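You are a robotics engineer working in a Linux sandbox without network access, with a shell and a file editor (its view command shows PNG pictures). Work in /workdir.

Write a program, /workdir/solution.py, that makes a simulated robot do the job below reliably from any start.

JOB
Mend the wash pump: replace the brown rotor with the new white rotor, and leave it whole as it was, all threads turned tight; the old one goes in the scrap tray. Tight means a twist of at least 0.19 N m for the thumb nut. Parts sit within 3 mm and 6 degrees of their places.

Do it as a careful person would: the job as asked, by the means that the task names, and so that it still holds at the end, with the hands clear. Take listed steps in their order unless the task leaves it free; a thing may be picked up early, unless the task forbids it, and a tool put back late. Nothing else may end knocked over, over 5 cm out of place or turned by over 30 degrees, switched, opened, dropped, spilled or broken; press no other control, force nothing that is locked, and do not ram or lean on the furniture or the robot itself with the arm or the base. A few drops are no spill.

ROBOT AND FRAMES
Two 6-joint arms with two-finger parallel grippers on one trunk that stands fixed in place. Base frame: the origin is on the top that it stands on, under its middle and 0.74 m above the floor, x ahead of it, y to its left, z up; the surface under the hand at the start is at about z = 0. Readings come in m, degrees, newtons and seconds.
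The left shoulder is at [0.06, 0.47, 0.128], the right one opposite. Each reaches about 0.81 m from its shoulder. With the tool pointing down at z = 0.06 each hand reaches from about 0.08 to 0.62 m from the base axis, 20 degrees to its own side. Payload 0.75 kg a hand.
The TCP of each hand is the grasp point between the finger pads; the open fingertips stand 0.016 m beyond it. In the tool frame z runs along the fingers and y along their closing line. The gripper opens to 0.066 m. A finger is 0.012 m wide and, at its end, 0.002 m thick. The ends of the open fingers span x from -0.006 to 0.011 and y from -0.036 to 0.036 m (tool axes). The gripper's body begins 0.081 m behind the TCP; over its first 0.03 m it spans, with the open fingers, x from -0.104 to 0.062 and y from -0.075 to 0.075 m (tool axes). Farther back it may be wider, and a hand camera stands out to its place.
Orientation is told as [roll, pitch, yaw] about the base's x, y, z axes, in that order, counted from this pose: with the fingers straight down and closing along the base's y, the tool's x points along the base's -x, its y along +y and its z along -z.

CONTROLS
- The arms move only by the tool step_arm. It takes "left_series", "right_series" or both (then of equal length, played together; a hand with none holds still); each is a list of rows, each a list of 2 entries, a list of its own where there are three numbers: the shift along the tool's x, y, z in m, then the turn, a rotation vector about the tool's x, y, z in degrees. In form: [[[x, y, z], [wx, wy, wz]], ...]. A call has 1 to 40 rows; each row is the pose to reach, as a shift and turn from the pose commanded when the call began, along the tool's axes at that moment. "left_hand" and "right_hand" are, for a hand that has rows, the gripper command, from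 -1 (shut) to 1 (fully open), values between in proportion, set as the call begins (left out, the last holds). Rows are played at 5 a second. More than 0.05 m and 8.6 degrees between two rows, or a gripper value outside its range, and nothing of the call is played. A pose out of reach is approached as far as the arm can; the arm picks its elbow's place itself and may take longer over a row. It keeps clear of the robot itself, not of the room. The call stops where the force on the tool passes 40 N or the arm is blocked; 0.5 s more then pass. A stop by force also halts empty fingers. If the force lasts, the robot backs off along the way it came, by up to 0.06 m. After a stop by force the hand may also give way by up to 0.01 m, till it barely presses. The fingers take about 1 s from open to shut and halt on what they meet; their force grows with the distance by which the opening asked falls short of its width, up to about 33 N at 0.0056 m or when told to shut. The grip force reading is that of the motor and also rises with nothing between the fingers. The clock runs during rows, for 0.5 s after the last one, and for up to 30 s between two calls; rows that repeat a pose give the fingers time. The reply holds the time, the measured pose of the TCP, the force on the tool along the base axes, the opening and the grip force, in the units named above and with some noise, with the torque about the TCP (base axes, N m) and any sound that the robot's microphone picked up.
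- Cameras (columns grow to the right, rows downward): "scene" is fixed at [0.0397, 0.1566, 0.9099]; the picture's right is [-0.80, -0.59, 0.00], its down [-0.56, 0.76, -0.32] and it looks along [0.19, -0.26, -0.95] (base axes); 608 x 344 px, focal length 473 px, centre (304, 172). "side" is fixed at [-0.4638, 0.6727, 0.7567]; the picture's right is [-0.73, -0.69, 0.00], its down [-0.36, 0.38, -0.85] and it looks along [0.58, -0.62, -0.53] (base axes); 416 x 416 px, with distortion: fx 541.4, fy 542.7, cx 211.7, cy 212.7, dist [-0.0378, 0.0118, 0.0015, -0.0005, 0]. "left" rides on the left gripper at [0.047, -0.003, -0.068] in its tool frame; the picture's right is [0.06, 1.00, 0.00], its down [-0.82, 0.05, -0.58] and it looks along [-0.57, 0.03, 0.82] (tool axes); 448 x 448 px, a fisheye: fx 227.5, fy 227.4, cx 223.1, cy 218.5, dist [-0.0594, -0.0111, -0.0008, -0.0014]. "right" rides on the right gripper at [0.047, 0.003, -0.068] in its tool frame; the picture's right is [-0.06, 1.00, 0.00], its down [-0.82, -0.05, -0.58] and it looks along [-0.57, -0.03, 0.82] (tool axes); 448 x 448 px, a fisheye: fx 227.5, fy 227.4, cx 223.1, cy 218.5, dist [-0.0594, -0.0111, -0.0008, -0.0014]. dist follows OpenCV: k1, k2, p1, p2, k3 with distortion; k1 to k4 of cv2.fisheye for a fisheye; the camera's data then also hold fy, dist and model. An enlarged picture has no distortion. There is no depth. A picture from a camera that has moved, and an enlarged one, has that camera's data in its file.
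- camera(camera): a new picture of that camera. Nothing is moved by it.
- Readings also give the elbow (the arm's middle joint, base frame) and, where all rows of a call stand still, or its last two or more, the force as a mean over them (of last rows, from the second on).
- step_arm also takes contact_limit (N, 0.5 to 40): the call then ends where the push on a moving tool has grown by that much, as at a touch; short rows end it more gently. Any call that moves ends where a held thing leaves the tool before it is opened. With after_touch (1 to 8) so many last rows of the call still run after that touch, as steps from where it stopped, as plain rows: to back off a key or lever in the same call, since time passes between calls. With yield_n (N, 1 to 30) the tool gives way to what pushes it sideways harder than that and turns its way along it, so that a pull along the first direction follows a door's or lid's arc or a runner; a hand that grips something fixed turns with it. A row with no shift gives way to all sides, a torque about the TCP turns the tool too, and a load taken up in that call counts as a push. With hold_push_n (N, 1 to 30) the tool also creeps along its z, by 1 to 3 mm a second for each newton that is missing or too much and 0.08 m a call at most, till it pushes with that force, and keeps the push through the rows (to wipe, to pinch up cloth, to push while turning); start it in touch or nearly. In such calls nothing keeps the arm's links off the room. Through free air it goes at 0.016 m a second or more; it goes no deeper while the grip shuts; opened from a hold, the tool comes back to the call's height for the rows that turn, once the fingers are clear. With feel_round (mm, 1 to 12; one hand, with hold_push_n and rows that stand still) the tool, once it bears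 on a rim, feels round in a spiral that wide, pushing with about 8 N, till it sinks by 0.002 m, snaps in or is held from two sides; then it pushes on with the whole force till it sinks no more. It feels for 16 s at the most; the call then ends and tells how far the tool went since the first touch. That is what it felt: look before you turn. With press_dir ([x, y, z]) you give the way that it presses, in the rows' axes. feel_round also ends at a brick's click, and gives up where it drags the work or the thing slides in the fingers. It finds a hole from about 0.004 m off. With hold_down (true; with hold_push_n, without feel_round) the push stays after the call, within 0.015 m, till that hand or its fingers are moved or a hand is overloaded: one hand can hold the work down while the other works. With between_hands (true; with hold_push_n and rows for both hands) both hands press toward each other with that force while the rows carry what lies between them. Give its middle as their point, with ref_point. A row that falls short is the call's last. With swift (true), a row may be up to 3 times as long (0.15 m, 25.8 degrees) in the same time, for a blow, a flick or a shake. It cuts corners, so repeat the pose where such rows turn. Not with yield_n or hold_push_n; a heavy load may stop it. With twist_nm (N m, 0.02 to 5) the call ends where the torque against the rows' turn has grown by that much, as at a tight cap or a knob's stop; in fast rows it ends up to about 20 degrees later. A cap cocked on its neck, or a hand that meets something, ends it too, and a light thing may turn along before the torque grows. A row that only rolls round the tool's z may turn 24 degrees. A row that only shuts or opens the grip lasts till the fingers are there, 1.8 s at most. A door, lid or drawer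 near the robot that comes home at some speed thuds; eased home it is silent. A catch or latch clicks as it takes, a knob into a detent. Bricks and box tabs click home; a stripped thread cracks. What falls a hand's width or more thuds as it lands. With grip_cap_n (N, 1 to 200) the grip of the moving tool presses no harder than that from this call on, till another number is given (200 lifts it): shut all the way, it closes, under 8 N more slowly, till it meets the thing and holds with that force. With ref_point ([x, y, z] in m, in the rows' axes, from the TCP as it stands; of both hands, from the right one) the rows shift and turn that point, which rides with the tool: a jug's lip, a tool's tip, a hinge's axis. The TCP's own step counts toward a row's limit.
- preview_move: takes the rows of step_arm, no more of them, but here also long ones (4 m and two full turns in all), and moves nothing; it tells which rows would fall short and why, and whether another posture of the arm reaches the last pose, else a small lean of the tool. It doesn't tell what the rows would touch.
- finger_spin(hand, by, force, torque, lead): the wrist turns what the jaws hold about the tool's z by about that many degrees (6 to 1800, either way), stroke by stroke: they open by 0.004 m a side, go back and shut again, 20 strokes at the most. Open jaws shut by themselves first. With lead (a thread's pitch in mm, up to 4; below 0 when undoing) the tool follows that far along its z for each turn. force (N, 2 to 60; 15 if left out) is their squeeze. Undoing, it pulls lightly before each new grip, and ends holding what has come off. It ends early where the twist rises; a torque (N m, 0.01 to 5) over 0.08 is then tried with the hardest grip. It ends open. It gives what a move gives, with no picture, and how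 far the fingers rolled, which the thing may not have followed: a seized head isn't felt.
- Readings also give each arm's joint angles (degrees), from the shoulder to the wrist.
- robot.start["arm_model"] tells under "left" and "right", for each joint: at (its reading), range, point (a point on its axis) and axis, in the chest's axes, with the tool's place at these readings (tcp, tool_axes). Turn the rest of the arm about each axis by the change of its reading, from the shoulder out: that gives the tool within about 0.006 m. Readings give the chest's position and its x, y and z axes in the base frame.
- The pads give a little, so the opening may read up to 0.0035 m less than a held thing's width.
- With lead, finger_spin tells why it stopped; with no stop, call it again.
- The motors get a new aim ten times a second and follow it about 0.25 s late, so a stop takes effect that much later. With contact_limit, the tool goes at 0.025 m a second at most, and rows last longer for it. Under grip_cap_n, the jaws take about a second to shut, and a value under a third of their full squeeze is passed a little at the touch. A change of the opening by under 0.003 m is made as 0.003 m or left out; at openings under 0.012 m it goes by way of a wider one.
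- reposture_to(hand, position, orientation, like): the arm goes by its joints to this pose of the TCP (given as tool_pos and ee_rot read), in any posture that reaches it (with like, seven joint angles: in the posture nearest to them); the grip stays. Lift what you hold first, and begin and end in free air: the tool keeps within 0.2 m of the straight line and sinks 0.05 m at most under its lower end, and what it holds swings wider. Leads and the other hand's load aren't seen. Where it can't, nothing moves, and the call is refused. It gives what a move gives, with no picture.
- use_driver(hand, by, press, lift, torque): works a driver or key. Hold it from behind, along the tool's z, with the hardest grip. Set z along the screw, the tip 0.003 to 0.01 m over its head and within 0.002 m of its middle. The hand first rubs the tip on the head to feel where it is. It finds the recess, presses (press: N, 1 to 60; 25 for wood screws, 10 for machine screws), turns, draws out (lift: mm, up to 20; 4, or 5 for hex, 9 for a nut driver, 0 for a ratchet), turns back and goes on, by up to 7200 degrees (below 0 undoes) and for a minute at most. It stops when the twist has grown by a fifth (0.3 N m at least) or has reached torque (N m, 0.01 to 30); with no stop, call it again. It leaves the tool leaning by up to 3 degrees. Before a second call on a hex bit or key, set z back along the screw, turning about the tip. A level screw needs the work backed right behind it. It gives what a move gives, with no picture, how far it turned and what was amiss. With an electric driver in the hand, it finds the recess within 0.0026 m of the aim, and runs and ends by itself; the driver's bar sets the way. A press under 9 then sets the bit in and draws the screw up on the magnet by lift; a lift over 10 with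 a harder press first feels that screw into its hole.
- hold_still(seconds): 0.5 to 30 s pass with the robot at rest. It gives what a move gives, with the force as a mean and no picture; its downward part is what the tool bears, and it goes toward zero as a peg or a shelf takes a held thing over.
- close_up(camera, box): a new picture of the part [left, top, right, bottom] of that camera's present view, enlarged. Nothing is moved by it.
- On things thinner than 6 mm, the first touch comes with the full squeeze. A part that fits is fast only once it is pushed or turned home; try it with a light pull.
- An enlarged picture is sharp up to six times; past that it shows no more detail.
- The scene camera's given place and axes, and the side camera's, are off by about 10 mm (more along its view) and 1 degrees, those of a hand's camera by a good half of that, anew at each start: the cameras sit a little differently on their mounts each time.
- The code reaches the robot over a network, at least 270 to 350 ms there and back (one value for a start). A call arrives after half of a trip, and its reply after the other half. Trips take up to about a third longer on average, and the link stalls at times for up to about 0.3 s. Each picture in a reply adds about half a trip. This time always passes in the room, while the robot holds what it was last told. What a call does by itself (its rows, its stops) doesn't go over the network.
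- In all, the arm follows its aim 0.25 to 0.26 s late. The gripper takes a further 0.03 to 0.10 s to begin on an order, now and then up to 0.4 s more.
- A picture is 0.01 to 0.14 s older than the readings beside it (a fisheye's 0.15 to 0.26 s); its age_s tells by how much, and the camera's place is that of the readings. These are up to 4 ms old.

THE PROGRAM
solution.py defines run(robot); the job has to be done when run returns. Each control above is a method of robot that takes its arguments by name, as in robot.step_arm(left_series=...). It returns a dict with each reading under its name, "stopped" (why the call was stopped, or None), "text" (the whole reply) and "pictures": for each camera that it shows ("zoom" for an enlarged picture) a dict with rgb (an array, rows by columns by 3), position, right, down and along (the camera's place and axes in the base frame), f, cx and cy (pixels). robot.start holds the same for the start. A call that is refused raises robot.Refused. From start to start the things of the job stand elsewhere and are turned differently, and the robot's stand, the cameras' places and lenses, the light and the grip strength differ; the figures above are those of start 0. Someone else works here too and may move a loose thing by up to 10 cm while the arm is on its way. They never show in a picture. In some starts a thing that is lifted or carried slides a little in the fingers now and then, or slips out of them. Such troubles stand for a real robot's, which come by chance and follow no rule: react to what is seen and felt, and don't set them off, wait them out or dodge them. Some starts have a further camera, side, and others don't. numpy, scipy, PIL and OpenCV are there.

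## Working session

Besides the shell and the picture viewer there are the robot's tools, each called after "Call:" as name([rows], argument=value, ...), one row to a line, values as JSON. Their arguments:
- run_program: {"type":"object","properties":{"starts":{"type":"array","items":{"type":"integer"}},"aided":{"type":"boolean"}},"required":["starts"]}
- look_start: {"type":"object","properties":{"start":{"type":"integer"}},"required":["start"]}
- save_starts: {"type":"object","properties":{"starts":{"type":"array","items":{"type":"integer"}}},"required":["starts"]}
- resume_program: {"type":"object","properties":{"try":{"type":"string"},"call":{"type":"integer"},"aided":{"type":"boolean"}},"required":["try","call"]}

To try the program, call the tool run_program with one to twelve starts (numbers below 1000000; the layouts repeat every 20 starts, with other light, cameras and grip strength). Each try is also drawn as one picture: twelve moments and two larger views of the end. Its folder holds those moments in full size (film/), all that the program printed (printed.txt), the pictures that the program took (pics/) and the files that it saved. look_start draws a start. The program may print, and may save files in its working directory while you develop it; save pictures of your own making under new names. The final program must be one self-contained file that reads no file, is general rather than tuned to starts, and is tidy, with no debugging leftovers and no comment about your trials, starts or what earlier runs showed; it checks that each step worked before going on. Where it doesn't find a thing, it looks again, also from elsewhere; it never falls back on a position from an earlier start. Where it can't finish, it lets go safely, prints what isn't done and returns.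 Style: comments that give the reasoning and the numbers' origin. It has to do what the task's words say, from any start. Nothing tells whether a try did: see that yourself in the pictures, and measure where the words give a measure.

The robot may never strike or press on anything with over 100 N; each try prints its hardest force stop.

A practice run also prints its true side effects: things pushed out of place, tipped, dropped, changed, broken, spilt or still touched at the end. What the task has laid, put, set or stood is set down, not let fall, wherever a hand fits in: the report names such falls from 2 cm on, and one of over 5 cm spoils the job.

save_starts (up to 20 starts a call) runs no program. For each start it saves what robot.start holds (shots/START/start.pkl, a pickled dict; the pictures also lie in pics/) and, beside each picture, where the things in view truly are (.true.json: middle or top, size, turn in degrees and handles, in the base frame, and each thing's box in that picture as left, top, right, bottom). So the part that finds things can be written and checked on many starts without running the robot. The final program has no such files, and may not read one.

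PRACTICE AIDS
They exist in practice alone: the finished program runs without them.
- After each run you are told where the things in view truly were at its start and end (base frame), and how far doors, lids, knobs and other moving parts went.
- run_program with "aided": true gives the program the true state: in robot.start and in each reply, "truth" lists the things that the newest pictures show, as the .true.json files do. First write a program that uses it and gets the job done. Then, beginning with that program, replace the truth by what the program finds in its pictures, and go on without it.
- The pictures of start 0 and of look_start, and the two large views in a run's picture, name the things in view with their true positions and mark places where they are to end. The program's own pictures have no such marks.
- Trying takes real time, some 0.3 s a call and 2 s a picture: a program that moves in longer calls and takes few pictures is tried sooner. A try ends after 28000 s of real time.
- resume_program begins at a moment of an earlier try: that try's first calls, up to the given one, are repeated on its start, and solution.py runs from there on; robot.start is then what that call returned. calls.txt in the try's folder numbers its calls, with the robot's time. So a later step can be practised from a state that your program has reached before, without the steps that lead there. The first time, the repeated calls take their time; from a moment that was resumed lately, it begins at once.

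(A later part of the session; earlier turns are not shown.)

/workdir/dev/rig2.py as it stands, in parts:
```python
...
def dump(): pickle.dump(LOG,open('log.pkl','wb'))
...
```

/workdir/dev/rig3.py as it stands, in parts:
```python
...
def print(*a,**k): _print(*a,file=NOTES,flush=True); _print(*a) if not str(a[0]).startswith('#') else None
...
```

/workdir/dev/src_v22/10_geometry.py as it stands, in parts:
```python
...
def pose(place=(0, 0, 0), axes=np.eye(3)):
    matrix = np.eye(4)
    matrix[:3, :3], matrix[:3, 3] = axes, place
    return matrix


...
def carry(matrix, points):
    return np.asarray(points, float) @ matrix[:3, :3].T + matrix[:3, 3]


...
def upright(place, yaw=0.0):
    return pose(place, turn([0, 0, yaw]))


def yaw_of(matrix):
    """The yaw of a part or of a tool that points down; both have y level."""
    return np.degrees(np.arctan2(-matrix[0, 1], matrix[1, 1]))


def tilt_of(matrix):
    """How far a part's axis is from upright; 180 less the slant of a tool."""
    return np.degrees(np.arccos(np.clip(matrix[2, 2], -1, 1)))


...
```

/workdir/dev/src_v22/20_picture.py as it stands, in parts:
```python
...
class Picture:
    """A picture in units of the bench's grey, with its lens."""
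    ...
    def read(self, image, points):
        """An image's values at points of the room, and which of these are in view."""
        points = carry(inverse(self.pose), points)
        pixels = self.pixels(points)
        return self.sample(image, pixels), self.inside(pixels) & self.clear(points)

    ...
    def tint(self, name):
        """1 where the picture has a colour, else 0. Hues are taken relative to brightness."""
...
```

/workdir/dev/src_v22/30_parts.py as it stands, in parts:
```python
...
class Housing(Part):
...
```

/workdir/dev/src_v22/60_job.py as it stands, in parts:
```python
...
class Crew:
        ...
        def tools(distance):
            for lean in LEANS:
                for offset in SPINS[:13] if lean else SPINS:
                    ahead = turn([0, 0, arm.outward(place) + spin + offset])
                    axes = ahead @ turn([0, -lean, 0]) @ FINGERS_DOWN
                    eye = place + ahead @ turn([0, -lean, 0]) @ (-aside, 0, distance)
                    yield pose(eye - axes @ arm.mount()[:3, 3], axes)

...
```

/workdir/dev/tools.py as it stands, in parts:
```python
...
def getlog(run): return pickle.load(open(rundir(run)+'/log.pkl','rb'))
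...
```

```bash
cd /workdir && cat dev/rig3.py; cat dev/t30.py; cat dev/vf.py; cat dev/tr.py; cat dev/ed.py
```

```text
# ---- development rig ----
import pickle,time,traceback
np.set_printoptions(precision=2,suppress=True,linewidth=200)
LOG=[]; FITS=[]
_call=Link.call
def _logged(self,name,**k):
    if not LOG: LOG.append(('start',{},self.robot.start))
    t=time.time(); r=_call(self,name,**k); LOG.append((name,k,dict(r,real=time.time()-t)))
    if r.get('stopped'): note('STOP',name,r['stopped'])
    for l in r['text'].split('\n'):
        if 'sound' in l or 'heard' in l: note('SOUND',l)
    return r
Link.call=_logged
import sys
NOTES=open('notes.txt','w')
_print=print
def print(*a,**k): _print(*a,file=NOTES,flush=True); _print(*a) if not str(a[0]).startswith('#') else None
def note(*a): print(f'#{len(LOG)-1}',*[np.round(x,2) if isinstance(x,(float,np.floating)) else x for x in a])
_picture=Arm.picture
def _pic(self,points=None):
    p=_picture(self,points); p.n=len(LOG)-1; LOG[-1][2]['note']=dict(camera=p.pose,mount=self.mount(),width=self.width,side=self.side,grey=self.grey,fits=[]); return p
Arm.picture=_pic
_fit=Crew.fit
def _f(self,arm,picture,thing,guess,*a,**k):
    f=_fit(self,arm,picture,thing,guess,*a,**k)
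    if hasattr(f,'rows'): LOG[picture.n][2]['note']['fits'].append(dict(name=thing.name,view=f.view,rows=f.rows,matched=f.matched,share=f.share,pose=f.pose,guess=guess,plate=self.plate.pose,held=arm.held is thing))
    return f
Crew.fit=_f
def _trace(cls,name):
    f=getattr(cls,name)
    def g(self,*a,**k):
        note(f't={self.link.readings["clock"]:.0f}',name,*[getattr(x,'name',getattr(x,'side','')) for x in a]); return f(self,*a,**k)
    setattr(cls,name,g)
for _n in TRACE: _trace(Repair,_n)
_init=Repair.__init__
def _i(self,robot): _init(self,robot); JOB.append(self)
JOB=[]; Repair.__init__=_i
_run=run
def run(robot):
    t=time.time()
    try: _run(robot)
    finally:
        print('real',round(time.time()-t),'cpu',round(time.process_time()))
        b=JOB[0].bench; LOG[0][2]['bench']=dict(bare=b.bare,clutter=b.clutter,heights=b.heights)
        pickle.dump(LOG,open('log.pkl','wb'))

# snapshots
import io,zlib,base64
class _P(pickle.Pickler):
    def persistent_id(s,o):
        if isinstance(o,type) and globals().get(o.__name__) is o and o.__name__!='partial' and o.__module__==Link.__module__: return o.__name__
        if isinstance(o,Link): return 'link'
        if isinstance(o,np.ndarray) and o.shape==(448,448,3) or isinstance(o,np.ndarray) and o.shape==(448,448,4): return 'none'
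def _snap(job):
    b=io.BytesIO(); _P(b).dump(job.__dict__); return base64.b64encode(zlib.compress(b.getvalue())).decode()
def _restore(job,text):
    class U(pickle.Unpickler):
        def persistent_load(s,i): return job.link if i=='link' else None if i=='none' else globals()[i]
    job.__dict__.update(U(io.BytesIO(zlib.decompress(base64.b64decode(text)))).load())
SNAPS=[]; RESUME=None; STOP=None; OFFSET=0
_steps=Repair.steps
def _st(self):
    first=0
    if RESUME:
        first=RESUME[0]; _restore(self,RESUME[1]); now=self.link.readings
        for k,r in SINCE:
            self.link.readings=r; arm=self.left if 'left_series' in k else self.right; row=k[arm.side+'_series'][-1]
            arm.aim=arm.reported() if r['stopped'] else arm.aim@nudge(np.r_[1000*np.array(row[0]),row[1]])
        self.link.readings=now
        if 'experiment' in globals(): return [('experiment',lambda:experiment(self) or True)]
    def wrap(i,name,f):
        def g():
            if not SNAPS or SNAPS[-1][0]!=i: SNAPS.append((i,OFFSET+max(0,len(LOG)-1),_snap(self))); note(f't={self.link.readings["clock"]:.0f} STEP {i}',name)
            return f()
        return g
    return [(name,wrap(i,name,f)) for i,(name,f) in enumerate(_steps(self))][first:STOP]
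Repair.steps=_st
_run2=run
def run(robot):
    if RESUME:
        st=dict(robot.start if 'left_tool_pos' in robot.start else robot.hold_still(seconds=0.5)); st.update(FIRST); 
        class R:
            start=st; Refused=robot.Refused
            def __getattr__(s,n): return getattr(robot,n)
        r=R()
    try: _run2(r if RESUME else robot)
    finally: pickle.dump((SNAPS,{k:LOG[0][2][k] for k in ('pictures','arm_model','chest position')}),open('snaps.pkl','wb'))

def true(name,near=None):
    for _,_,r in LOG[::-1]:
        t=r.get('truth')
        if t:
            T=[x for x in (t['things'] if isinstance(t,dict) else t) if name in x['name'] and 'centre' in x]
            if near is not None: T=[x for x in T if abs(1000*x['centre'][1]-near)<30]
            if T: return f"{np.rint(1000*np.array(T[0]['centre'])).astype(int)} y{T[0]['yaw']:.0f} t{T[0]['tilt']}"
# replay every two-view identification of the newer runs with the present code
exec(open('/workdir/dev/t27.py').read())
import re,time
from multiprocessing import Pool
cv2.setNumThreads(1)
def cases():
    for d in sorted(glob.glob('/workdir/runs/01[89]_*')+glob.glob('/workdir/runs/02*_*')):
        if not os.path.exists(d+'/notes.txt'): continue
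        step=0; seeded=False
        for l in open(d+'/notes.txt'):
            m=re.match(r'#(\d+) t=\d+ STEP (\d+)',l)
            if m: step=int(m[2])
            m=re.match(r'#(\d+) t=\d+ identify (left|right) .*?( +)$',l)
            if m: seeded=len(m[3])>1
            m=re.match(r'#(\d+) identify (.*?) \[(.*?)\] \| (.*)',l)
            if m and step>1 and not seeded: yield d,step,int(m[1]),m[2],np.array(m[3].split(),float),m[4]
def pic(LOG,n):
    note=LOG[n][2]['note']; p=Picture(list(LOG[n][2]['pictures'].values())[0],note['grey']); p.pose=note['camera']; p.hand=(note['mount'],note['width']); p.note=note; return p
def arm_of(p): return NS(mount=lambda:p.note['mount'],width=p.note['width'],held=None)
def one(c):
    d,step,n,name,place,old=c; t=time.process_time()
    LOG=getlog(d); m=max(k for k in range(n) if LOG[k][0]=='close_up')
    job,_=replay(d,step,m-2); part=[p for p in job.bench.things if p.name==name][0]; part.pose=None
    S=job.spots(pic(LOG,m-1),part); z=pic(LOG,m); mid=carry(z.pose,z.rays(z.size/2.)*100)-z.pose[:3,3]
    if not len(S): return f'{d[-11:]} {n} no spot',[]
    s=S[np.argmax(unit(S-z.pose[:3,3])@unit(mid))]
    F=job.candidates(arm_of(z),z,part,likely_poses(z,part,s,np.unique([0,s[2]-part.heart]))); z2=pic(LOG,n)
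    G=job.judge(arm_of(z2),z2,part,[f.pose for f in F]); P=sorted(zip(F,G),key=lambda p:-p[0].worth-p[1].worth)
    ok=bool(P) and P[0][0].worth+P[0][1].worth>=0 and P[0][1].count>=20
    out=f"{d[-11:]:11s} {n} {name[:10]:10s} {'YES' if ok else 'no '} {time.process_time()-t:2.0f}s "+' | '.join(f"t{tilt_of(a.pose):3.0f}/{tilt_of(b.pose):3.0f} {a.share:.2f}/{b.share:.2f} n{a.count}/{b.count} c{a.colour:.2f}/{b.colour:.2f} {a.worth+b.worth:3.0f}" for a,b in P[:2])+'   OLD '+old.split('|')[0]
    return out,[draw(z,[p[0] for p in P[:1]],k=K/z.size[0],tag=f'{d[-2:]} {n} {ok}'),draw(z2,[p[1] for p in P[:1]],k=K/z2.size[0])]
if __name__=='__main__':
    C=[c for c in cases() if len(sys.argv)<2 or any(re.search(a,f'{c[0]} {c[2]} ') for a in sys.argv[1:])]; K=200 if len(C)>8 else 400; I=[]
    for o,im in Pool(2).imap(one,C): print(o,flush=True); I+=im
    sheet(I,10 if len(C)>8 else 4)
# vf.py RUNDIR COLS SIZE n...  : pictures with their fits
exec(open('/workdir/dev/tools.py').read())
from types import SimpleNamespace as NS
LOG=getlog(sys.argv[1]); cols=int(sys.argv[2]); size=int(sys.argv[3]); I=[]
for n in sys.argv[4:]:
    n=int(n); note=LOG[n][2].get('note')
    p=logpic(LOG,n,note['side'] if note else 'scene'); fits=[NS(**f) for f in note['fits']] if note else []
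    fits=sorted(fits,key=lambda f:-f.share)[:1]
    I.append(draw(p,fits,k=size/max(p.size),tag=f'{n} '+' '.join(f'{f.name[:12]} {f.share:.2f}' for f in fits)))
sheet(I,cols)
# tr.py ABS_RUN name... : changes of the true place of things
exec(open('/workdir/dev/tools.py').read())
LOG=getlog(sys.argv[1]); last={}
for n,(name,k,r) in enumerate(LOG):
    t=r.get('truth')
    if not t: continue
    for x in (t['things'] if isinstance(t,dict) else t):
        if x['name'] in sys.argv[2:] and 'centre' in x:
            c=np.r_[1000*np.array(x['centre']),x.get('tilt') or 0]
            if x['name'] not in last or np.abs(c-last[x['name']]).max()>2.5: print(n,name,x['name'],c.round(),round(x['yaw'])); last[x['name']]=c
def sub(f,a,b,n=1):
    f='/workdir/'+f; s=open(f).read(); assert s.count(a)>=1,(f,a); open(f,'w').write(s.replace(a,b) if n==0 else s.replace(a,b,n))
def between(f,a,b,new):
    f='/workdir/'+f; s=open(f).read(); i=s.index(a); j=s.index(b,i) if b else len(s); open(f,'w').write(s[:i]+new+s[j:])
```

```bash
cd /workdir && cat dev/tools.py; grep -H "check diffuser" runs/02[012]_*/notes.txt | awk '{v=$NF; gsub(/\]/,"",v); if (v+0>3 || v+0<-3) print}'; echo; grep -H "check housing" runs/02[012]_*/notes.txt | cut -c1-140
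```

```text
import json,glob,os,sys,pickle
for f in sorted(glob.glob('/workdir/src/*.py')): exec(compile(open(f).read(),f,'exec'))
np.set_printoptions(precision=2,suppress=True,linewidth=200)
def rundir(run): return glob.glob(f'/workdir/runs/{int(run):03d}_*')[0] if not str(run).startswith('/') else run
def raw(run,n):
    f=glob.glob(f'{rundir(run)}/pics/{n}*.png')[0][:-4]
    d=json.load(open(f+'.json')); d={k:(np.array(v) if isinstance(v,list) else v) for k,v in d.items()}
    d['rgb']=cv2.imread(f+'.png')[:,:,::-1].copy(); return d
def load(run,n,cam='left'): return Picture(raw(run,n),bench_grey(raw(run,'000_'+cam)['rgb']))
def draw(pic,fits=(),k=1,tag='',outl=()):
    im=np.clip(np.sqrt(np.maximum(pic.rgb,0))*170,0,255).astype(np.uint8)[:,:,::-1]; im=cv2.resize(im,None,fx=k,fy=k,interpolation=cv2.INTER_CUBIC)
    def dot(u,c): 
        if np.abs(u).max()<1e4: cv2.circle(im,tuple(np.rint(((u+0.5)*k-0.5)*16).astype(int)),14,c,-1,cv2.LINE_AA,4)
    for f in fits:
        if not hasattr(f,'rows'): continue
        for u,m in zip(pic.pixels(carry(f.view,f.rows[:,:3])),f.matched): dot(u,(0,255,0) if m else (0,0,255))
    for v,P in outl:
        for u in pic.pixels(carry(v,np.array(P)[:,:3])): dot(u,(255,255,0))
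    cv2.putText(im,str(tag),(3,14),0,0.5,(0,255,255),1); return im
def sheet(I,cols=4,out='/workdir/pics/m.png'):
    H=max(i.shape[0] for i in I); W=max(i.shape[1] for i in I)
    I=[np.pad(i,((0,H-i.shape[0]),(0,W-i.shape[1]),(0,0))) for i in I]
    while len(I)%cols: I.append(I[0]*0)
    cv2.imwrite(out,np.vstack([np.hstack(I[i:i+cols]) for i in range(0,len(I),cols)]))
def six(T): return np.r_[T[:3,3],turn_vector(T)]
def getlog(run): return pickle.load(open(rundir(run)+'/log.pkl','rb'))
def logpic(LOG,n,cam='left'):
    r=LOG[n][2]['pictures']; d=r.get('zoom') or r.get(cam) or list(r.values())[0]
    return Picture(d,bench_grey(LOG[0][2]['pictures'][cam]['rgb']))
def notepic(LOG,n):
    note=LOG[n][2]['note']; p=logpic(LOG,n,note['side']); p.camera=note['camera']; p.note=note; p.n=n; return p
def rect(p,c,z,half=36,k=11):
    g=np.arange(-half*k,half*k)/k; X,Y=np.meshgrid(g,g)
    P=np.stack([c[0]-Y,c[1]-X,0*X+z],-1); u=p.pixels(carry(inverse(p.camera),P.reshape(-1,3))).reshape(X.shape+(2,))
    im=np.clip(np.sqrt(np.maximum(p.sample(p.rgb,u),0))*170,0,255).astype(np.uint8)[:,:,::-1].copy()
    for r in range(5,half+1,5):
        for a in range(0,360,90):
            cv2.ellipse(im,(half*k,half*k),(r*k,r*k),0,a-4,a+4,(0,255,0),1)
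    cv2.putText(im,f'{p.n} z{z}',(3,14),0,0.5,(0,255,255),1); return im
from scipy.optimize import least_squares
def fitcirc(pics,c,r,z,inner,mix=0,step=0.05,solids=(),side=0,span=90,fixz=False,tag='',fixc=False):
    x=np.array([c[0],c[1],r,z],float); x0=x.copy()
    for spread in (6,4,2.5,1.5):
        obs=[]
        for p in pics:
            eye=p.camera[:3,3]-[x[0],x[1],0]
            rows=circle(np.array([0,0,x[3]]),x[2],inner,mix,step,90,None if not side else side*eye,span)
            rows=rows[~hidden(rows[:,:3],eye,solids)]
            if len(rows)<5: continue
            v=inverse(p.camera)@pose((x[0],x[1],0)); u,nn=in_picture(p,rows,v); ok=p.inside(u,4)
            if ok.sum()<5: continue
            g,f=nearest_edges(p,rows[ok],u[ok],nn[ok],spread)
            obs.append((p,unit(rows[ok][f][:,:3]*[1,1,0]),(u[ok]+g[:,None]*nn[ok])[f],nn[ok][f]))
        def res(y): return np.concatenate([((p.pixels(carry(inverse(p.camera),d*y[2]+[y[0],y[1],y[3]]))-t)*nn).sum(1) for p,d,t,nn in obs]+[[1000*fixz*(y[3]-z)],1000*fixc*(y[:2]-x0[:2])])
        s=least_squares(res,x,loss='cauchy',f_scale=max(0.7,spread/2)); x=s.x
    print(f'{tag:22s} c {x[:2]} r {x[2]:.2f} z {x[3]:.2f}  n {len(s.fun)} med {np.median(np.abs(s.fun)):.2f}'); return x
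runs/020_start42/notes.txt:#468 check diffuser ring [-115.33  194.52  -58.09   -0.36    0.05   11.62]
runs/020_start52/notes.txt:#389 check diffuser ring [ 68.35 175.06 -57.92  -0.23  -0.12   3.66]
runs/020_start55/notes.txt:#382 check diffuser ring [-52.62 242.32 -57.76  -0.19  -0.11  28.89]
runs/021_start74/notes.txt:#363 check diffuser ring [ 0.48 -0.67  0.3  -0.23 -0.11 -3.33]
runs/022_start84/notes.txt:#304 check diffuser ring [-94.56 138.28 -57.9   -0.19   0.03   9.82]

runs/020_start42/notes.txt:#504 check housing [ 48.29 279.26 -58.56  -0.12  -0.7   -0.08]
runs/020_start42/notes.txt:#540 check housing [ 0.37 -0.58 -0.21 -0.38 -0.34  0.04]
runs/020_start45/notes.txt:#427 check housing [-136.35  159.09  -57.62   -0.28   -1.17   -0.11]
runs/020_start45/notes.txt:#456 check housing [ 0.48  0.05 -0.39 -0.21 -0.19  0.23]
runs/020_start47/notes.txt:#481 check housing [ -2.74 280.07 -58.     0.03  -0.37   0.11]
runs/020_start47/notes.txt:#511 check housing [ 0.99 -0.56 -0.01  0.1  -0.24  0.24]
runs/020_start50/notes.txt:#642 check housing [-273.4   154.08  -58.32    0.1    -0.22  -44.56]
runs/020_start50/notes.txt:#678 check housing [ 0.36 -0.3  -0.16 -0.27 -0.08 -0.97]
runs/020_start52/notes.txt:#423 check housing [-107.1   194.51  -58.52   -0.02   -1.91    0.03]
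runs/020_start52/notes.txt:#460 check housing [ 0.54 -1.19 -0.08 -0.35 -0.6  -0.28]
runs/020_start54/notes.txt:#512 check housing [ 84.98 182.54 -58.94   0.08  -0.33  -0.04]
runs/020_start54/notes.txt:#543 check housing [ 0.47 -0.83 -0.08 -0.29 -0.17  0.22]
runs/020_start55/notes.txt:#417 check housing [-130.98  159.17  -58.44   -0.24   -0.68    0.84]
runs/020_start55/notes.txt:#455 check housing [ 0.45 -0.31 -0.23 -0.15 -0.15  0.4 ]
runs/021_start61/notes.txt:#445 check housing [104.35 164.76 -59.26  -0.07  -0.57  -1.22]
runs/021_start61/notes.txt:#496 check housing [ 0.32 -0.34 -0.03 -0.05 -0.07 -0.26]
runs/021_start62/notes.txt:#443 check housing [ 159.44  227.47  -58.67    0.95    0.42 -164.91]
runs/021_start62/notes.txt:#482 check housing [ 0.7  -0.49  0.11  0.37 -0.41  0.14]
runs/021_start63/notes.txt:#539 check housing [-111.82  169.74  -58.05    0.14   -0.93   -0.6 ]
runs/021_start63/notes.txt:#572 check housing [-0.61 -0.84 -0.28 -0.42 -0.02  0.11]
runs/021_start65/notes.txt:#383 check housing [-139.48  157.84  -57.66   -0.29   -1.43   -0.37]
runs/021_start65/notes.txt:#408 check housing [-144.92  160.41  -57.55    0.12   -0.91    1.64]
runs/021_start65/notes.txt:#443 check housing [ 0.    0.55 -0.23  0.21 -0.22  0.4 ]
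runs/021_start67/notes.txt:#467 check housing [ 57.73 242.95 -58.25   0.15  -0.47  -0.03]
runs/021_start67/notes.txt:#506 check housing [-0.26  0.19 -0.19 -0.42  0.02 -0.16]
runs/021_start69/notes.txt:#511 check housing [-102.23  173.35  -58.07    0.51   -1.18   -0.96]
runs/021_start69/notes.txt:#543 check housing [ 0.21 -1.42 -0.15 -0.19 -0.29 -1.3 ]
runs/021_start70/notes.txt:#572 check housing [-139.02  164.46  -58.02    0.12   -1.21   -0.82]
runs/021_start70/notes.txt:#608 check housing [ 0.37 -0.18 -0.24 -0.4  -0.17  0.24]
runs/021_start72/notes.txt:#485 check housing [-112.72  162.94  -58.06    0.42   -1.2    -0.49]
runs/021_start72/notes.txt:#518 check housing [ 0.27  0.45 -0.14 -0.37 -0.23 -0.25]
runs/021_start74/notes.txt:#366 check housing [-137.2   147.17  -57.98   -0.3    -1.4    -0.54]
runs/021_start74/notes.txt:#396 check housing [ 0.33  0.13 -0.13  0.18 -0.22  0.53]
runs/021_start75/notes.txt:#674 check housing [-15.17 274.68 -57.85  -0.01  -0.5    0.19]
runs/021_start75/notes.txt:#709 check housing [ 0.03 -0.33 -0.34 -0.4  -0.14  0.81]
runs/021_start76/notes.txt:#442 check housing [139.28 156.86 -58.86   0.12  -0.42   0.58]
runs/021_start76/notes.txt:#479 check housing [ 0.04 -1.12 -0.15 -0.25 -0.41  0.1 ]
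runs/022_start80/notes.txt:#377 check housing [ 99.9  247.89 -58.51   0.14  -0.54   0.47]
runs/022_start80/notes.txt:#413 check housing [ 0.8  -0.46  0.36  0.7  -0.67 -0.08]
runs/022_start84/notes.txt:#340 check housing [ 49.33 251.59 -58.53  -0.01  -0.5   -0.15]
runs/022_start84/notes.txt:#373 check housing [ 0.81  0.1  -0.25 -0.01 -0.29  0.4 ]
runs/022_start86/notes.txt:#539 check housing [  52.75  269.1   -58.07    0.39   -0.18 -175.78]
runs/022_start86/notes.txt:#576 check housing [-0.45 -0.96 -0.24 -0.32  0.12  0.18]
runs/022_start91/notes.txt:#540 check housing [-143.76  141.08  -58.43   -0.34   -1.3     0.16]
runs/022_start91/notes.txt:#573 check housing [ 0.53 -0.87 -0.3  -0.45 -0.17  0.4 ]
runs/022_start93/notes.txt:#377 check housing [-141.39  161.41  -57.59   -0.15   -1.07    0.05]
runs/022_start93/notes.txt:#411 check housing [ 0.75 -0.25 -0.31 -0.   -0.14  0.28]
runs/022_start94/notes.txt:#505 check housing [ 45.4  214.62 -58.53   0.2   -0.36   7.24]
runs/022_start94/notes.txt:#540 check housing [ 0.83 -0.59 -0.27 -0.08 -0.21  0.22]
runs/022_start96/notes.txt:#549 check housing [125.88 161.1  -58.49  -0.12  -0.11   0.02]
runs/022_start96/notes.txt:#573 check housing [ 70.8  192.25 -49.51   2.03  17.05 -71.71]
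runs/022_start96/notes.txt:#605 check housing [ 0.49  0.01 -0.04  0.18  0.12 -0.11]
runs/022_start97/notes.txt:#433 check housing [-25.41 278.11 -57.71  -0.08  -0.48   0.18]
runs/022_start97/notes.txt:#468 check housing [ 0.38 -0.67 -0.2  -0.06 -0.14  0.39]
runs/022_start98/notes.txt:#411 check housing [109.27 241.41 -56.87  -0.34  -0.59  -2.06]
runs/022_start98/notes.txt:#442 check housing [-0.25 -0.54 -0.28 -0.23 -0.23  0.12]
```

```bash
cd /workdir && cat > dev/t35.py <<'E'
# housing: does the outlet's colour tell the spin?
exec(open('/workdir/dev/tools.py').read())
from multiprocessing import Pool
cv2.setNumThreads(1)
H=Housing('h')
def bare(p,view):
    pts=np.array([(x,-8.7+dy,16.5+dz) for x in (34,39,44,49) for dy in (-4,4) for dz in (-4,4)])
    v,seen=p.read(p.tint('black'),carry(p.pose@view,pts))
    return ((1-v)*seen).mean()
def one(d):
    out=[]
    if not os.path.exists(d+'/log.pkl'): return out
    LOG=getlog(d); tr=None
    for n,(name,k,r) in enumerate(LOG):
        t=r.get('truth')
        if t:
            for x in (t['things'] if isinstance(t,dict) else t):
                if 'housing' in x['name'] and 'centre' in x: tr=x
        note=r.get('note')
        if not note: continue
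        F=[f for f in note['fits'] if f['name']=='housing' and f['share']>0.5]
        if not F: continue
        f=max(F,key=lambda f:f['share'])
        p=Picture(list(r['pictures'].values())[0],note['grey']); p.pose=note['camera']; p.hand=(note['mount'],note['width'])
        a,b=bare(p,f['view']),bare(p,f['view']@upright((0,0,0),180))
        out.append((d[-11:],n,f['held'],round(f['share'],2),round(tilt_of(f['pose'])),round(yaw_of(f['pose'])),round(a,2),round(b,2),tr and round(tr['yaw']),tr and tr.get('tilt')))
    return out
if __name__=='__main__':
    R=sum(Pool(2).map(one,sorted(glob.glob('/workdir/runs/02*_*'))),[])
    pickle.dump(R,open('/tmp/t35.pkl','wb'))
    print(len(R)); d=np.array([r[6]-r[7] for r in R]); print(np.histogram(d,np.arange(-1,1.01,0.1))[0])
    print(np.histogram([r[6] for r in R],np.arange(0,1.01,0.1))[0])
    for r in R:
        if r[6]-r[7]>0.0 or r[6]>0.3: print(*r)
E
time OMP_NUM_THREADS=1 python dev/t35.py
```

```text
533
[302  57  44  24   6   3   3   5   6   5  38   9   8   4   2   4   0   1   1   5]
[472  10   6   3   1   3   2   3   8  25]
020_start40 189 False 0.57 0 -143 1.0 0.59 136 135
021_start61 198 False 0.6 56 158 0.11 0.0 -110 57
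021_start61 204 False 0.77 57 -20 0.5 0.37 -110 57
021_start62 448 False 0.71 1 -166 0.44 0.75 104 0
022_start86 220 False 0.84 58 149 0.33 0.5 -124 58
022_start86 222 False 0.67 58 148 0.73 0.52 -124 58
022_start86 226 False 0.74 58 149 0.88 0.94 -124 58
022_start86 232 False 0.71 58 149 0.06 0.0 -124 58
022_start86 238 True 0.85 58 148 0.92 0.0 -124 58
022_start86 240 True 0.87 1 -173 1.0 0.0 -86 1
022_start86 249 False 0.73 0 -173 1.0 0.0 -86 0
022_start86 538 False 0.72 0 -173 1.0 0.0 -86 0
022_start86 544 False 0.68 1 -173 0.75 0.0 -86 0
022_start86 551 True 0.88 0 -173 0.11 0.0 -86 0
022_start86 556 True 0.86 1 3 0.06 0.0 90 1
022_start86 569 True 0.84 1 3 0.06 0.0 90 0
022_start86 576 False 0.81 0 3 1.0 0.46 90 0
022_start88 184 False 0.61 28 144 0.31 0.75 -73 164
022_start88 195 False 0.56 84 1 1.0 0.97 -73 164
022_start88 230 False 0.6 119 58 0.86 1.0 -71 164
022_start88 245 False 0.51 41 -82 0.95 0.97 -58 135
022_start88 287 False 0.69 30 26 1.0 1.0 -58 135
022_start88 298 False 0.55 84 1 1.0 0.96 -58 135
022_start88 318 False 0.59 115 49 0.85 1.0 -58 135
022_start88 328 False 0.79 135 -150 1.0 0.0 -58 135
022_start88 335 False 0.77 134 -150 0.88 0.0 -58 135
022_start88 341 True 0.74 134 -150 0.5 0.0 -59 136
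022_start88 344 True 0.78 109 -60 0.94 0.0 32 109
022_start88 352 True 0.8 112 -77 0.94 0.0 15 111
022_start88 425 False 0.88 135 -151 1.0 0.0 -60 135
022_start88 427 False 0.84 135 -151 1.0 0.0 -60 135
022_start88 429 False 0.91 136 -151 0.94 0.0 -60 135
022_start88 433 False 0.76 133 -152 0.94 0.01 -60 135
022_start88 470 True 0.84 125 23 0.19 0.0 -65 126
022_start88 503 False 0.59 1 -33 0.66 0.69 -60 135
022_start88 527 False 0.51 115 -145 1.0 1.0 -60 135
022_start88 541 False 0.55 95 1 0.65 0.2 -60 135
022_start88 549 False 0.54 84 -165 0.88 0.54 -60 135
022_start88 585 True 0.84 135 28 0.25 0.0 -60 135
022_start88 615 True 0.84 134 26 0.25 0.0 -62 135
022_start88 617 True 0.85 126 24 0.06 0.0 -64 126
022_start88 636 False 0.55 27 26 0.5 1.0 -61 135
022_start88 683 False 0.64 29 154 0.94 0.36 -61 135
022_start88 686 False 0.61 44 131 1.0 0.75 -61 135
022_start88 692 False 0.52 90 88 1.0 0.94 -61 135
022_start88 711 True 0.84 135 28 0.25 0.0 -61 135
022_start88 741 True 0.82 134 28 0.25 0.0 -60 135
022_start88 743 True 0.85 126 24 0.19 0.0 -64 127
022_start88 769 True 0.84 135 27 0.25 0.0 -61 135
022_start88 799 True 0.86 126 24 0.12 0.0 -64 126
022_start88 825 True 0.86 135 27 0.19 0.0 -61 135
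022_start88 839 False 0.65 44 60 1.0 0.5 -24 135
022_start88 841 False 0.52 46 65 1.0 0.74 -24 135
022_start88 843 False 0.79 44 65 0.86 0.54 -24 135
022_start88 848 False 0.68 45 64 1.0 0.8 -24 135
022_start88 857 False 0.78 44 65 0.86 0.54 -24 135
022_start88 862 False 0.74 45 65 1.0 0.82 -24 135
022_start88 870 False 0.79 44 65 0.86 0.54 -24 135
022_start88 875 False 0.72 45 65 0.75 0.88 -24 135
real	0m9.470s
user	0m10.530s
sys	0m4.216s
```

```bash
cd /workdir && sed -n '/STEP 6/,$p' runs/022_start88/notes.txt | cut -c1-260 | head -120; python dev/tr.py /workdir/runs/022_start88 "pump housing" "housing" | head -40
```

```text
#154 t=415 STEP 6 take off the housing
#154 t=415 find housing
#168 t=452 lift left housing
#176 INJECT housing carry [275.3  147.47 191.93] 0.0
injected slip housingcarry; trying again
#176 t=468 back_off left
#177 t=470 find housing
#181 t=476 identify left housing 
#186 identify housing [300.6  112.71   8.37] | t28 y144 z-9 0.61/0.34 c0.47/0.32 -103 | t34 y147 z-10 0.59/0.63 c0.43/0.38 -28 | t17 y141 z-21 0.55/0.57 c0.58/0.49 -40 | t24 y138 z-14 0.52/0.32 c0.49/0.31 -76
#186 t=507 identify left housing 
#192 t=527 identify left housing 
#197 identify housing [300.96 112.72   6.02] | t1 y-40 z-14 0.48/0.35 c0.56/0.23 -156 | t1 y36 z-10 0.46/0.42 c0.50/0.33 -133 | t1 y141 z-10 0.46/0.42 c0.52/0.35 -134 | t107 y-15 z36 0.43/0.38 c0.28/0.45 -186
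#198 t=561 calibrate right
#214 t=582 identify right housing 
#220 identify housing [231.79 -82.2   37.19] | t80 y169 z34 0.42/0.28 c0.75/0.41 -270 | t115 y-14 z46 0.49/0.21 c0.59/0.18 -318 | t65 y-169 z29 0.42/0.20 c0.65/0.26 -365 | t115 y140 z52 0.44/0.15 c0.51/0.14 -434
#222 t=618 identify left housing 
#227 t=630 identify left housing 
#232 identify housing [304.1  137.22  41.98] | t119 y58 z52 0.60/0.48 c0.20/0.11 -132 | t1 y141 z-8 0.46/0.36 c0.49/0.27 -140 | t101 y18 z49 0.48/0.40 c0.24/0.19 -142 | t93 y3 z43 0.60/0.46 c0.20/0.26 -165
#232 t=653 identify left housing 
#241 t=689 identify left housing 
#248 identify housing [311.1   87.55  15.63] | t41 y-82 z0 0.51/0.29 c0.28/0.46 -181 | t0 y-40 z-3 0.48/0.61 c0.38/0.39 -108 | t130 y-28 z58 0.43/0.27 c0.36/0.20 -307 | t97 y-160 z43 0.40/0.28 c0.26/0.15 -245
#250 t=747 identify right housing 
#256 identify housing [ 243.86 -118.56   30.68] | t65 y148 z22 0.41/0.23 c0.82/0.52 -240 | t86 y167 z29 0.41/0.29 c0.72/0.59 -216
#262 t=799 identify left housing 
#267 identify housing [267.33 144.58  67.1 ] | t85 y80 z65 0.46/0.24 c0.40/0.18 -287 | t128 y-6 z66 0.46/0.35 c0.22/0.30 -198 | t100 y2 z57 0.41/0.36 c0.24/0.27 -224
#267 t=835 identify left housing 
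#274 t=856 identify right housing 
the housing is nowhere to be seen; trying again
#281 t=876 back_off left
#281 t=876 find housing
#284 t=882 identify left housing 
#289 identify housing [303.82 106.77  14.74] | t27 y33 z-3 0.66/0.42 c0.42/0.37 -113 | t30 y26 z-11 0.69/0.43 c0.35/0.34 -69 | t38 y39 z-8 0.58/0.45 c0.34/0.58 -86 | t14 y37 z-16 0.51/0.34 c0.52/0.44 -151
#289 t=921 identify left housing 
#295 t=945 identify left housing 
#300 identify housing [296.86 116.57  22.79] | t121 y-32 z33 0.44/0.19 c0.26/0.22 -257 | t1 y-39 z-11 0.48/0.50 c0.54/0.22 -138 | t1 y142 z-7 0.45/0.45 c0.51/0.27 -138 | t73 y16 z20 0.54/0.32 c0.16/0.29 -229
#301 t=988 identify right housing 
#308 identify housing [221.27 -80.33  37.05] | t115 y-12 z46 0.49/0.18 c0.62/0.36 -297 | t115 y154 z53 0.49/0.18 c0.53/0.36 -323 | t65 y172 z32 0.43/0.22 c0.54/0.43 -319
#310 t=1032 identify left housing 
#315 t=1045 identify left housing 
#320 identify housing [301.54 134.74  46.66] | t115 y49 z55 0.59/0.36 c0.23/0.24 -156 | t21 y64 z-8 0.46/0.37 c0.35/0.36 -188 | t118 y-178 z59 0.46/0.28 c0.21/0.12 -230 | t103 y16 z46 0.43/0.35 c0.22/0.15 -236
#320 t=1079 identify left housing 
#325 identify housing [28.68 86.81 34.08] | t133 y-150 z48 0.77/0.74 c0.84/0.92 223 | t54 y175 z49 0.42/0.24 c0.90/0.93 -169
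#329 t=1120 plan_righting left housing
#339 t=1184 lift left housing
#341 t=1186 park left
something is in the way under the housing; trying again
#349 t=1217 back_off left
#350 t=1220 park left
#358 t=1242 find housing
#361 t=1245 identify left housing 
#366 identify housing [385.97 294.94  37.  ] | t140 y99 z52 0.85/0.99 c0.72/1.00 320 | t118 y118 z44 0.42/0.24 c0.83/0.76 -196
#369 t=1275 plan_righting left housing
#377 t=1315 lift left housing
#379 t=1318 park left
#387 t=1344 find housing
#390 t=1346 identify left housing 
#395 identify housing [104.71 277.85  35.6 ] | t135 y75 z50 0.93/0.98 c0.97/0.98 393 | t135 y-105 z49 0.88/0.91 c0.92/0.90 320
#398 t=1373 plan_righting left housing
#408 t=1423 lift left housing
#410 t=1425 park left
#419 t=1455 find housing
#422 t=1458 identify left housing 
#427 identify housing [390.86 285.54  34.59] | t135 y-151 z49 0.88/0.84 c0.92/0.91 301
#430 t=1489 plan_righting left housing
#437 t=1522 lift left housing
#439 t=1525 park left
#447 t=1549 find housing
#450 t=1551 identify left housing 
#455 identify housing [344.58 426.25  34.31] | t135 y82 z49 0.96/0.85 c0.98/0.89 323 | t129 y-100 z41 0.47/0.81 c0.91/0.78 69
#458 t=1576 plan_righting left housing
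#466 t=1614 lift left housing
#468 t=1617 park left
#476 t=1640 find housing
#479 t=1642 identify left housing 
#482 t=1650 identify left housing 
#488 identify housing [346.04 121.71  20.49] | t29 y-28 z3 0.42/0.28 c0.38/0.56 -241 | t40 y-20 z-3 0.41/0.19 c0.21/0.61 -300
#488 t=1688 identify left housing 
#494 identify housing [253.25 -97.08  53.5 ] | t104 y-21 z58 0.54/0.39 c0.58/0.59 -129 | t104 y34 z64 0.52/0.27 c0.49/0.59 -207 | t104 y-58 z67 0.46/0.24 c0.48/0.48 -268 | t104 y-177 z23 0.42/0.40 c0.69/0.90 -149
#497 t=1726 identify left housing 
#499 t=1731 identify left housing 
#505 identify housing [306.91 114.93  16.31] | t1 y-33 z-4 0.59/0.44 c0.32/0.13 -131 | t0 y-142 z-12 0.48/0.21 c0.44/0.27 -208
#506 t=1769 identify right housing 
#512 identify housing [246.75 -82.1   54.82] | t93 y2 z56 0.58/0.41 c0.63/0.76 -80 | t93 y176 z33 0.51/0.33 c0.67/0.73 -180 | t93 y-148 z54 0.53/0.22 c0.53/0.77 -190 | t93 y-10 z47 0.52/0.23 c0.54/0.78 -208
#520 t=1821 identify left housing 
#527 identify housing [296.08  89.59  44.26] | t118 y-124 z54 0.42/0.51 c0.32/0.26 -123 | t40 y-90 z-6 0.45/0.41 c0.30/0.40 -169 | t96 y-163 z50 0.44/0.36 c0.25/0.09 -249 | t1 y-38 z-3 0.42/0.45 c0.49/0.33 -155
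#529 t=1859 identify right housing 
#537 t=1893 identify left housing 
#543 identify housing [314.5  117.78  29.23] | t95 y1 z31 0.55/0.37 c0.23/0.49 -140 | t131 y151 z51 0.49/0.30 c0.28/0.52 -150 | t94 y4 z22 0.54/0.30 c0.37/0.59 -160 | t46 y-9 z26 0.42/0.26 c0.21/0.38 -230
#546 t=1934 identify left housing 
#551 identify housing [267.54 113.08  34.34] | t84 y-165 z32 0.54/0.44 c0.19/0.33 -186 | t91 y27 z44 0.43/0.25 c0.24/0.14 -260 | t0 y-17 z3 0.43/0.28 c0.26/0.32 -278
#551 t=1962 identify left housing 
#556 identify housing [390.67 288.27  38.48] | t27 y142 z21 0.48/0.47 c0.71/0.75 -82 | t42 y150 z26 0.46/0.46 c0.80/0.70 -110 | t0 y-21 z3 0.41/0.47 c0.83/0.78 -123 | t8 y140 z18 0.42/0.45 c0.69/0.70 -157
#559 t=1997 identify right housing 
the housing is nowhere to be seen; trying again
#566 t=2018 back_off left
#566 t=2018 find housing
#569 t=2022 identify left housing 
#574 identify housing [391.15 288.82  34.65] | t135 y28 z49 0.91/0.91 c0.99/1.00 371 | t128 y-148 z51 0.41/0.81 c0.79/0.92 72
#577 t=2055 plan_righting left housing
#583 t=2084 lift left housing
#585 t=2086 park left
#594 t=2116 find housing
#597 t=2119 identify left housing 
#603 identify housing [150.96 253.74  35.15] | t135 y26 z49 0.93/0.91 c1.00/0.96 359 | t37 y-150 z20 0.47/0.90 c0.91/0.87 144 | t21 y36 z11 0.47/0.45 c0.82/0.63 -119
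#606 t=2150 plan_righting left housing
#613 t=2185 lift left housing
#615 t=2188 park left
#624 t=2217 find housing
#627 t=2219 identify left housing 
#633 identify housing [389.77 285.85  28.58] | t131 y34 z42 0.43/0.46 c0.75/0.78 -97
#633 t=2253 identify left housing 
#639 identify housing [346.17  96.55  16.87] | t27 y26 z-1 0.55/0.30 c0.36/0.47 -212 | t23 y22 z6 0.42/0.28 c0.29/0.45 -348 | t121 y119 z71 0.41/0.29 c0.20/0.47 -299 | t15 y21 z1 0.42/0.29 c0.30/0.48 -349
#639 t=2298 identify left housing 
#645 identify housing [245.55 -67.03  54.18] | t90 y-1 z54 0.63/0.45 c0.45/0.65 -76 | t90 y-2 z54 0.59/0.44 c0.46/0.75 -96 | t90 y178 z40 0.53/0.47 c0.56/0.82 -91 | t90 y-2 z37 0.47/0.32 c0.57/0.73 -188
#648 t=2381 identify left housing 
#650 t=2385 identify left housing 
#654 t=2401 identify right housing 
#663 t=2430 identify left housing 
#670 identify housing [299.36 118.56   8.99] | t19 y-37 z-10 0.67/0.41 c0.45/0.54 -61 | t18 y-44 z-14 0.62/0.44 c0.48/0.33 -63 | t38 y-46 z-8 0.63/0.39 c0.30/0.42 -78 | t33 y-43 z-12 0.58/0.23 c0.51/0.21 -157
#672 t=2495 identify right housing 
0 start pump housing [286. 130.  86.   0.] -90
169 step_arm pump housing [286. 131.  95.   0.] -90
170 step_arm pump housing [284. 132. 148.   0.] -90
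172 step_arm pump housing [283. 132. 189.   1.] -90
173 step_arm pump housing [262. 166. 192.   1.] -90
174 step_arm pump housing [ 21.  80.  29. 164.] -73
237 step_arm pump housing [  0.  90.  21. 135.] -58
340 step_arm pump housing [  1.  89.  45. 136.] -59
342 step_arm pump housing [229. 228. 148. 139.] -11
343 step_arm pump housing [362. 291.  74. 109.] 32
345 step_arm pump housing [362. 291.  53. 109.] 32
346 step_arm pump housing [362. 291.  48. 109.] 32
347 step_arm pump housing [358. 292.  42. 108.] 33
348 step_arm pump housing [357. 296.  41. 107.] 33
349 step_arm pump housing [357. 298.  38. 111.] 30
350 step_arm pump housing [357. 297.  77. 111.] 30
351 step_arm pump housing [354. 298.  68. 111.] 15
353 step_arm pump housing [357. 297.  54. 112.] 14
354 step_arm pump housing [354. 298.  46. 111.] 15
355 step_arm pump housing [353. 300.  37. 113.] 13
356 step_arm pump housing [349. 305.  23. 140.] 11
378 step_arm pump housing [348. 306.  47. 140.] 10
380 step_arm pump housing [111. 272.  83.  84.] 11
382 step_arm pump housing [111. 271.  62.  84.] 11
383 step_arm pump housing [110. 273.  57.  83.] 12
384 step_arm pump housing [107. 273.  47.  84.] 12
385 step_arm pump housing [ 79. 283.  21. 137.] -14
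409 step_arm pump housing [ 78. 284.  45. 135.] -13
411 step_arm pump housing [352. 296.  64. 126.] -64
413 step_arm pump housing [356. 294.  47. 126.] -64
414 step_arm pump housing [354. 297.  39. 126.] -64
415 step_arm pump housing [354. 299.  36. 127.] -64
416 step_arm pump housing [354. 299.  24. 127.] -64
417 step_arm pump housing [354. 296.  21. 135.] -62
438 step_arm pump housing [355. 299.  44. 135.] -60
440 step_arm pump housing [313. 435.  59. 127.] -10
442 step_arm pump housing [313. 436.  39. 127.] -9
443 step_arm pump housing [311. 439.  32. 127.] -9
444 step_arm pump housing [315. 439.  22. 130.] -8
445 step_arm pump housing [315. 437.  21. 135.] -6
```

```bash
cd /workdir && R=/workdir/runs/022_start88; grep -n "camera\|close_up" $R/calls.txt | sed -n '1,400p' | awk -F'[: ]+' '{printf "%s ", $2}' | cut -c1-900; echo; python dev/vf.py $R 4 448 178 179 180 184 188 427 556 633
```

```text
3 4 6 8 9 10 12 13 15 16 19 20 22 23 25 27 28 29 32 34 35 37 38 39 44 45 46 52 55 58 63 68 71 74 77 80 83 87 89 98 99 101 102 103 108 109 110 114 117 120 123 126 129 132 135 138 142 144 153 154 156 157 158 162 163 164 171 180 181 183 184 186 189 192 194 195 197 200 203 204 205 207 208 210 211 213 214 216 217 220 224 227 229 230 232 235 236 240 244 245 248 253 254 256 260 262 264 265 267 270 274 277 281 283 284 286 287 289 292 295 297 298 300 304 305 308 312 315 317 318 320 322 323 325 328 329 335 341 344 352 360 361 363 364 366 368 369 372 379 381 389 390 392 393 395 397 398 403 410 412 421 422 424 425 427 429 430 433 439 441 449 450 452 453 455 457 458 461 468 470 478 479 481 482 484 485 488 491 492 494 497 499 502 503 505 509 510 512 516 519 523 524 527 532 533 537 540 541 543 546 548 549 551 553 554 556 559 562 566 568 569 571 572 574 576 577 580 585 587 596 597 599 600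 603 605 606 60
Traceback (most recent call last):
  File "/workdir/dev/vf.py", line 7, in <module>
    p=logpic(LOG,n,note['side'] if note else 'scene'); fits=[NS(**f) for f in note['fits']] if note else []
  File "<string>", line 28, in logpic
IndexError: list index out of range
```

```bash
cd /workdir && R=/workdir/runs/022_start88; python dev/vf.py $R 4 448 180 189 192 200 224 236 554 556 631 633 841 843
```

```text
Traceback (most recent call last):
  File "/workdir/dev/vf.py", line 7, in <module>
    p=logpic(LOG,n,note['side'] if note else 'scene'); fits=[NS(**f) for f in note['fits']] if note else []
  File "<string>", line 28, in logpic
IndexError: list index out of range
```

```bash
cd /workdir && R=/workdir/runs/022_start88; python - <<'E'
exec(open('/workdir/dev/tools.py').read())
L=getlog('/workdir/runs/022_start88')
print([(n,l[0][0:3],(l[2].get('note') or {}).get('side','s')[0]) for n,l in enumerate(L) if l[0] in('camera','close_up') and (175<n<245 or 548<n<560 or 624<n<636 or n>835)])
E
```

```text
[(180, 'cam', 'l'), (181, 'cam', 'l'), (183, 'cam', 'l'), (184, 'clo', 'l'), (186, 'clo', 'l'), (189, 'cam', 'l'), (192, 'cam', 's'), (194, 'cam', 'l'), (195, 'clo', 'l'), (197, 'clo', 'l'), (200, 'clo', 'r'), (203, 'cam', 'r'), (204, 'clo', 'r'), (205, 'cam', 'r'), (207, 'clo', 'r'), (208, 'cam', 'r'), (210, 'clo', 'r'), (211, 'cam', 'r'), (213, 'clo', 'r'), (214, 'cam', 'r'), (216, 'cam', 'r'), (217, 'clo', 'r'), (220, 'clo', 'r'), (224, 'cam', 'l'), (227, 'cam', 'l'), (229, 'cam', 'l'), (230, 'clo', 'l'), (232, 'clo', 'l'), (235, 'cam', 'l'), (236, 'clo', 'l'), (240, 'cam', 'r'), (244, 'cam', 'l'), (549, 'clo', 'l'), (551, 'clo', 'l'), (553, 'cam', 'l'), (554, 'clo', 'l'), (556, 'clo', 'l'), (559, 'cam', 'r'), (626, 'cam', 'l'), (627, 'cam', 'l'), (629,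 'cam', 'l'), (630, 'clo', 'l'), (633, 'clo', 'l'), (635, 'cam', 'l'), (836, 'cam', 'l'), (838, 'cam', 'l'), (839, 'clo', 'l'), (841, 'clo', 'l'), (843, 'clo', 'l'), (844, 'cam', 'l'), (848, 'clo', 'l'), (857, 'clo', 'l'), (858, 'cam', 'l'), (862, 'clo', 'l'), (870, 'clo', 'l'), (871, 'cam', 'l'), (875, 'clo', 'l')]
```

```bash
cd /workdir && R=/workdir/runs/022_start88; python dev/vf.py $R 4 448 181 189 192 224 235 236 554 556 630 633 839 841
```

```text
(no output)
```

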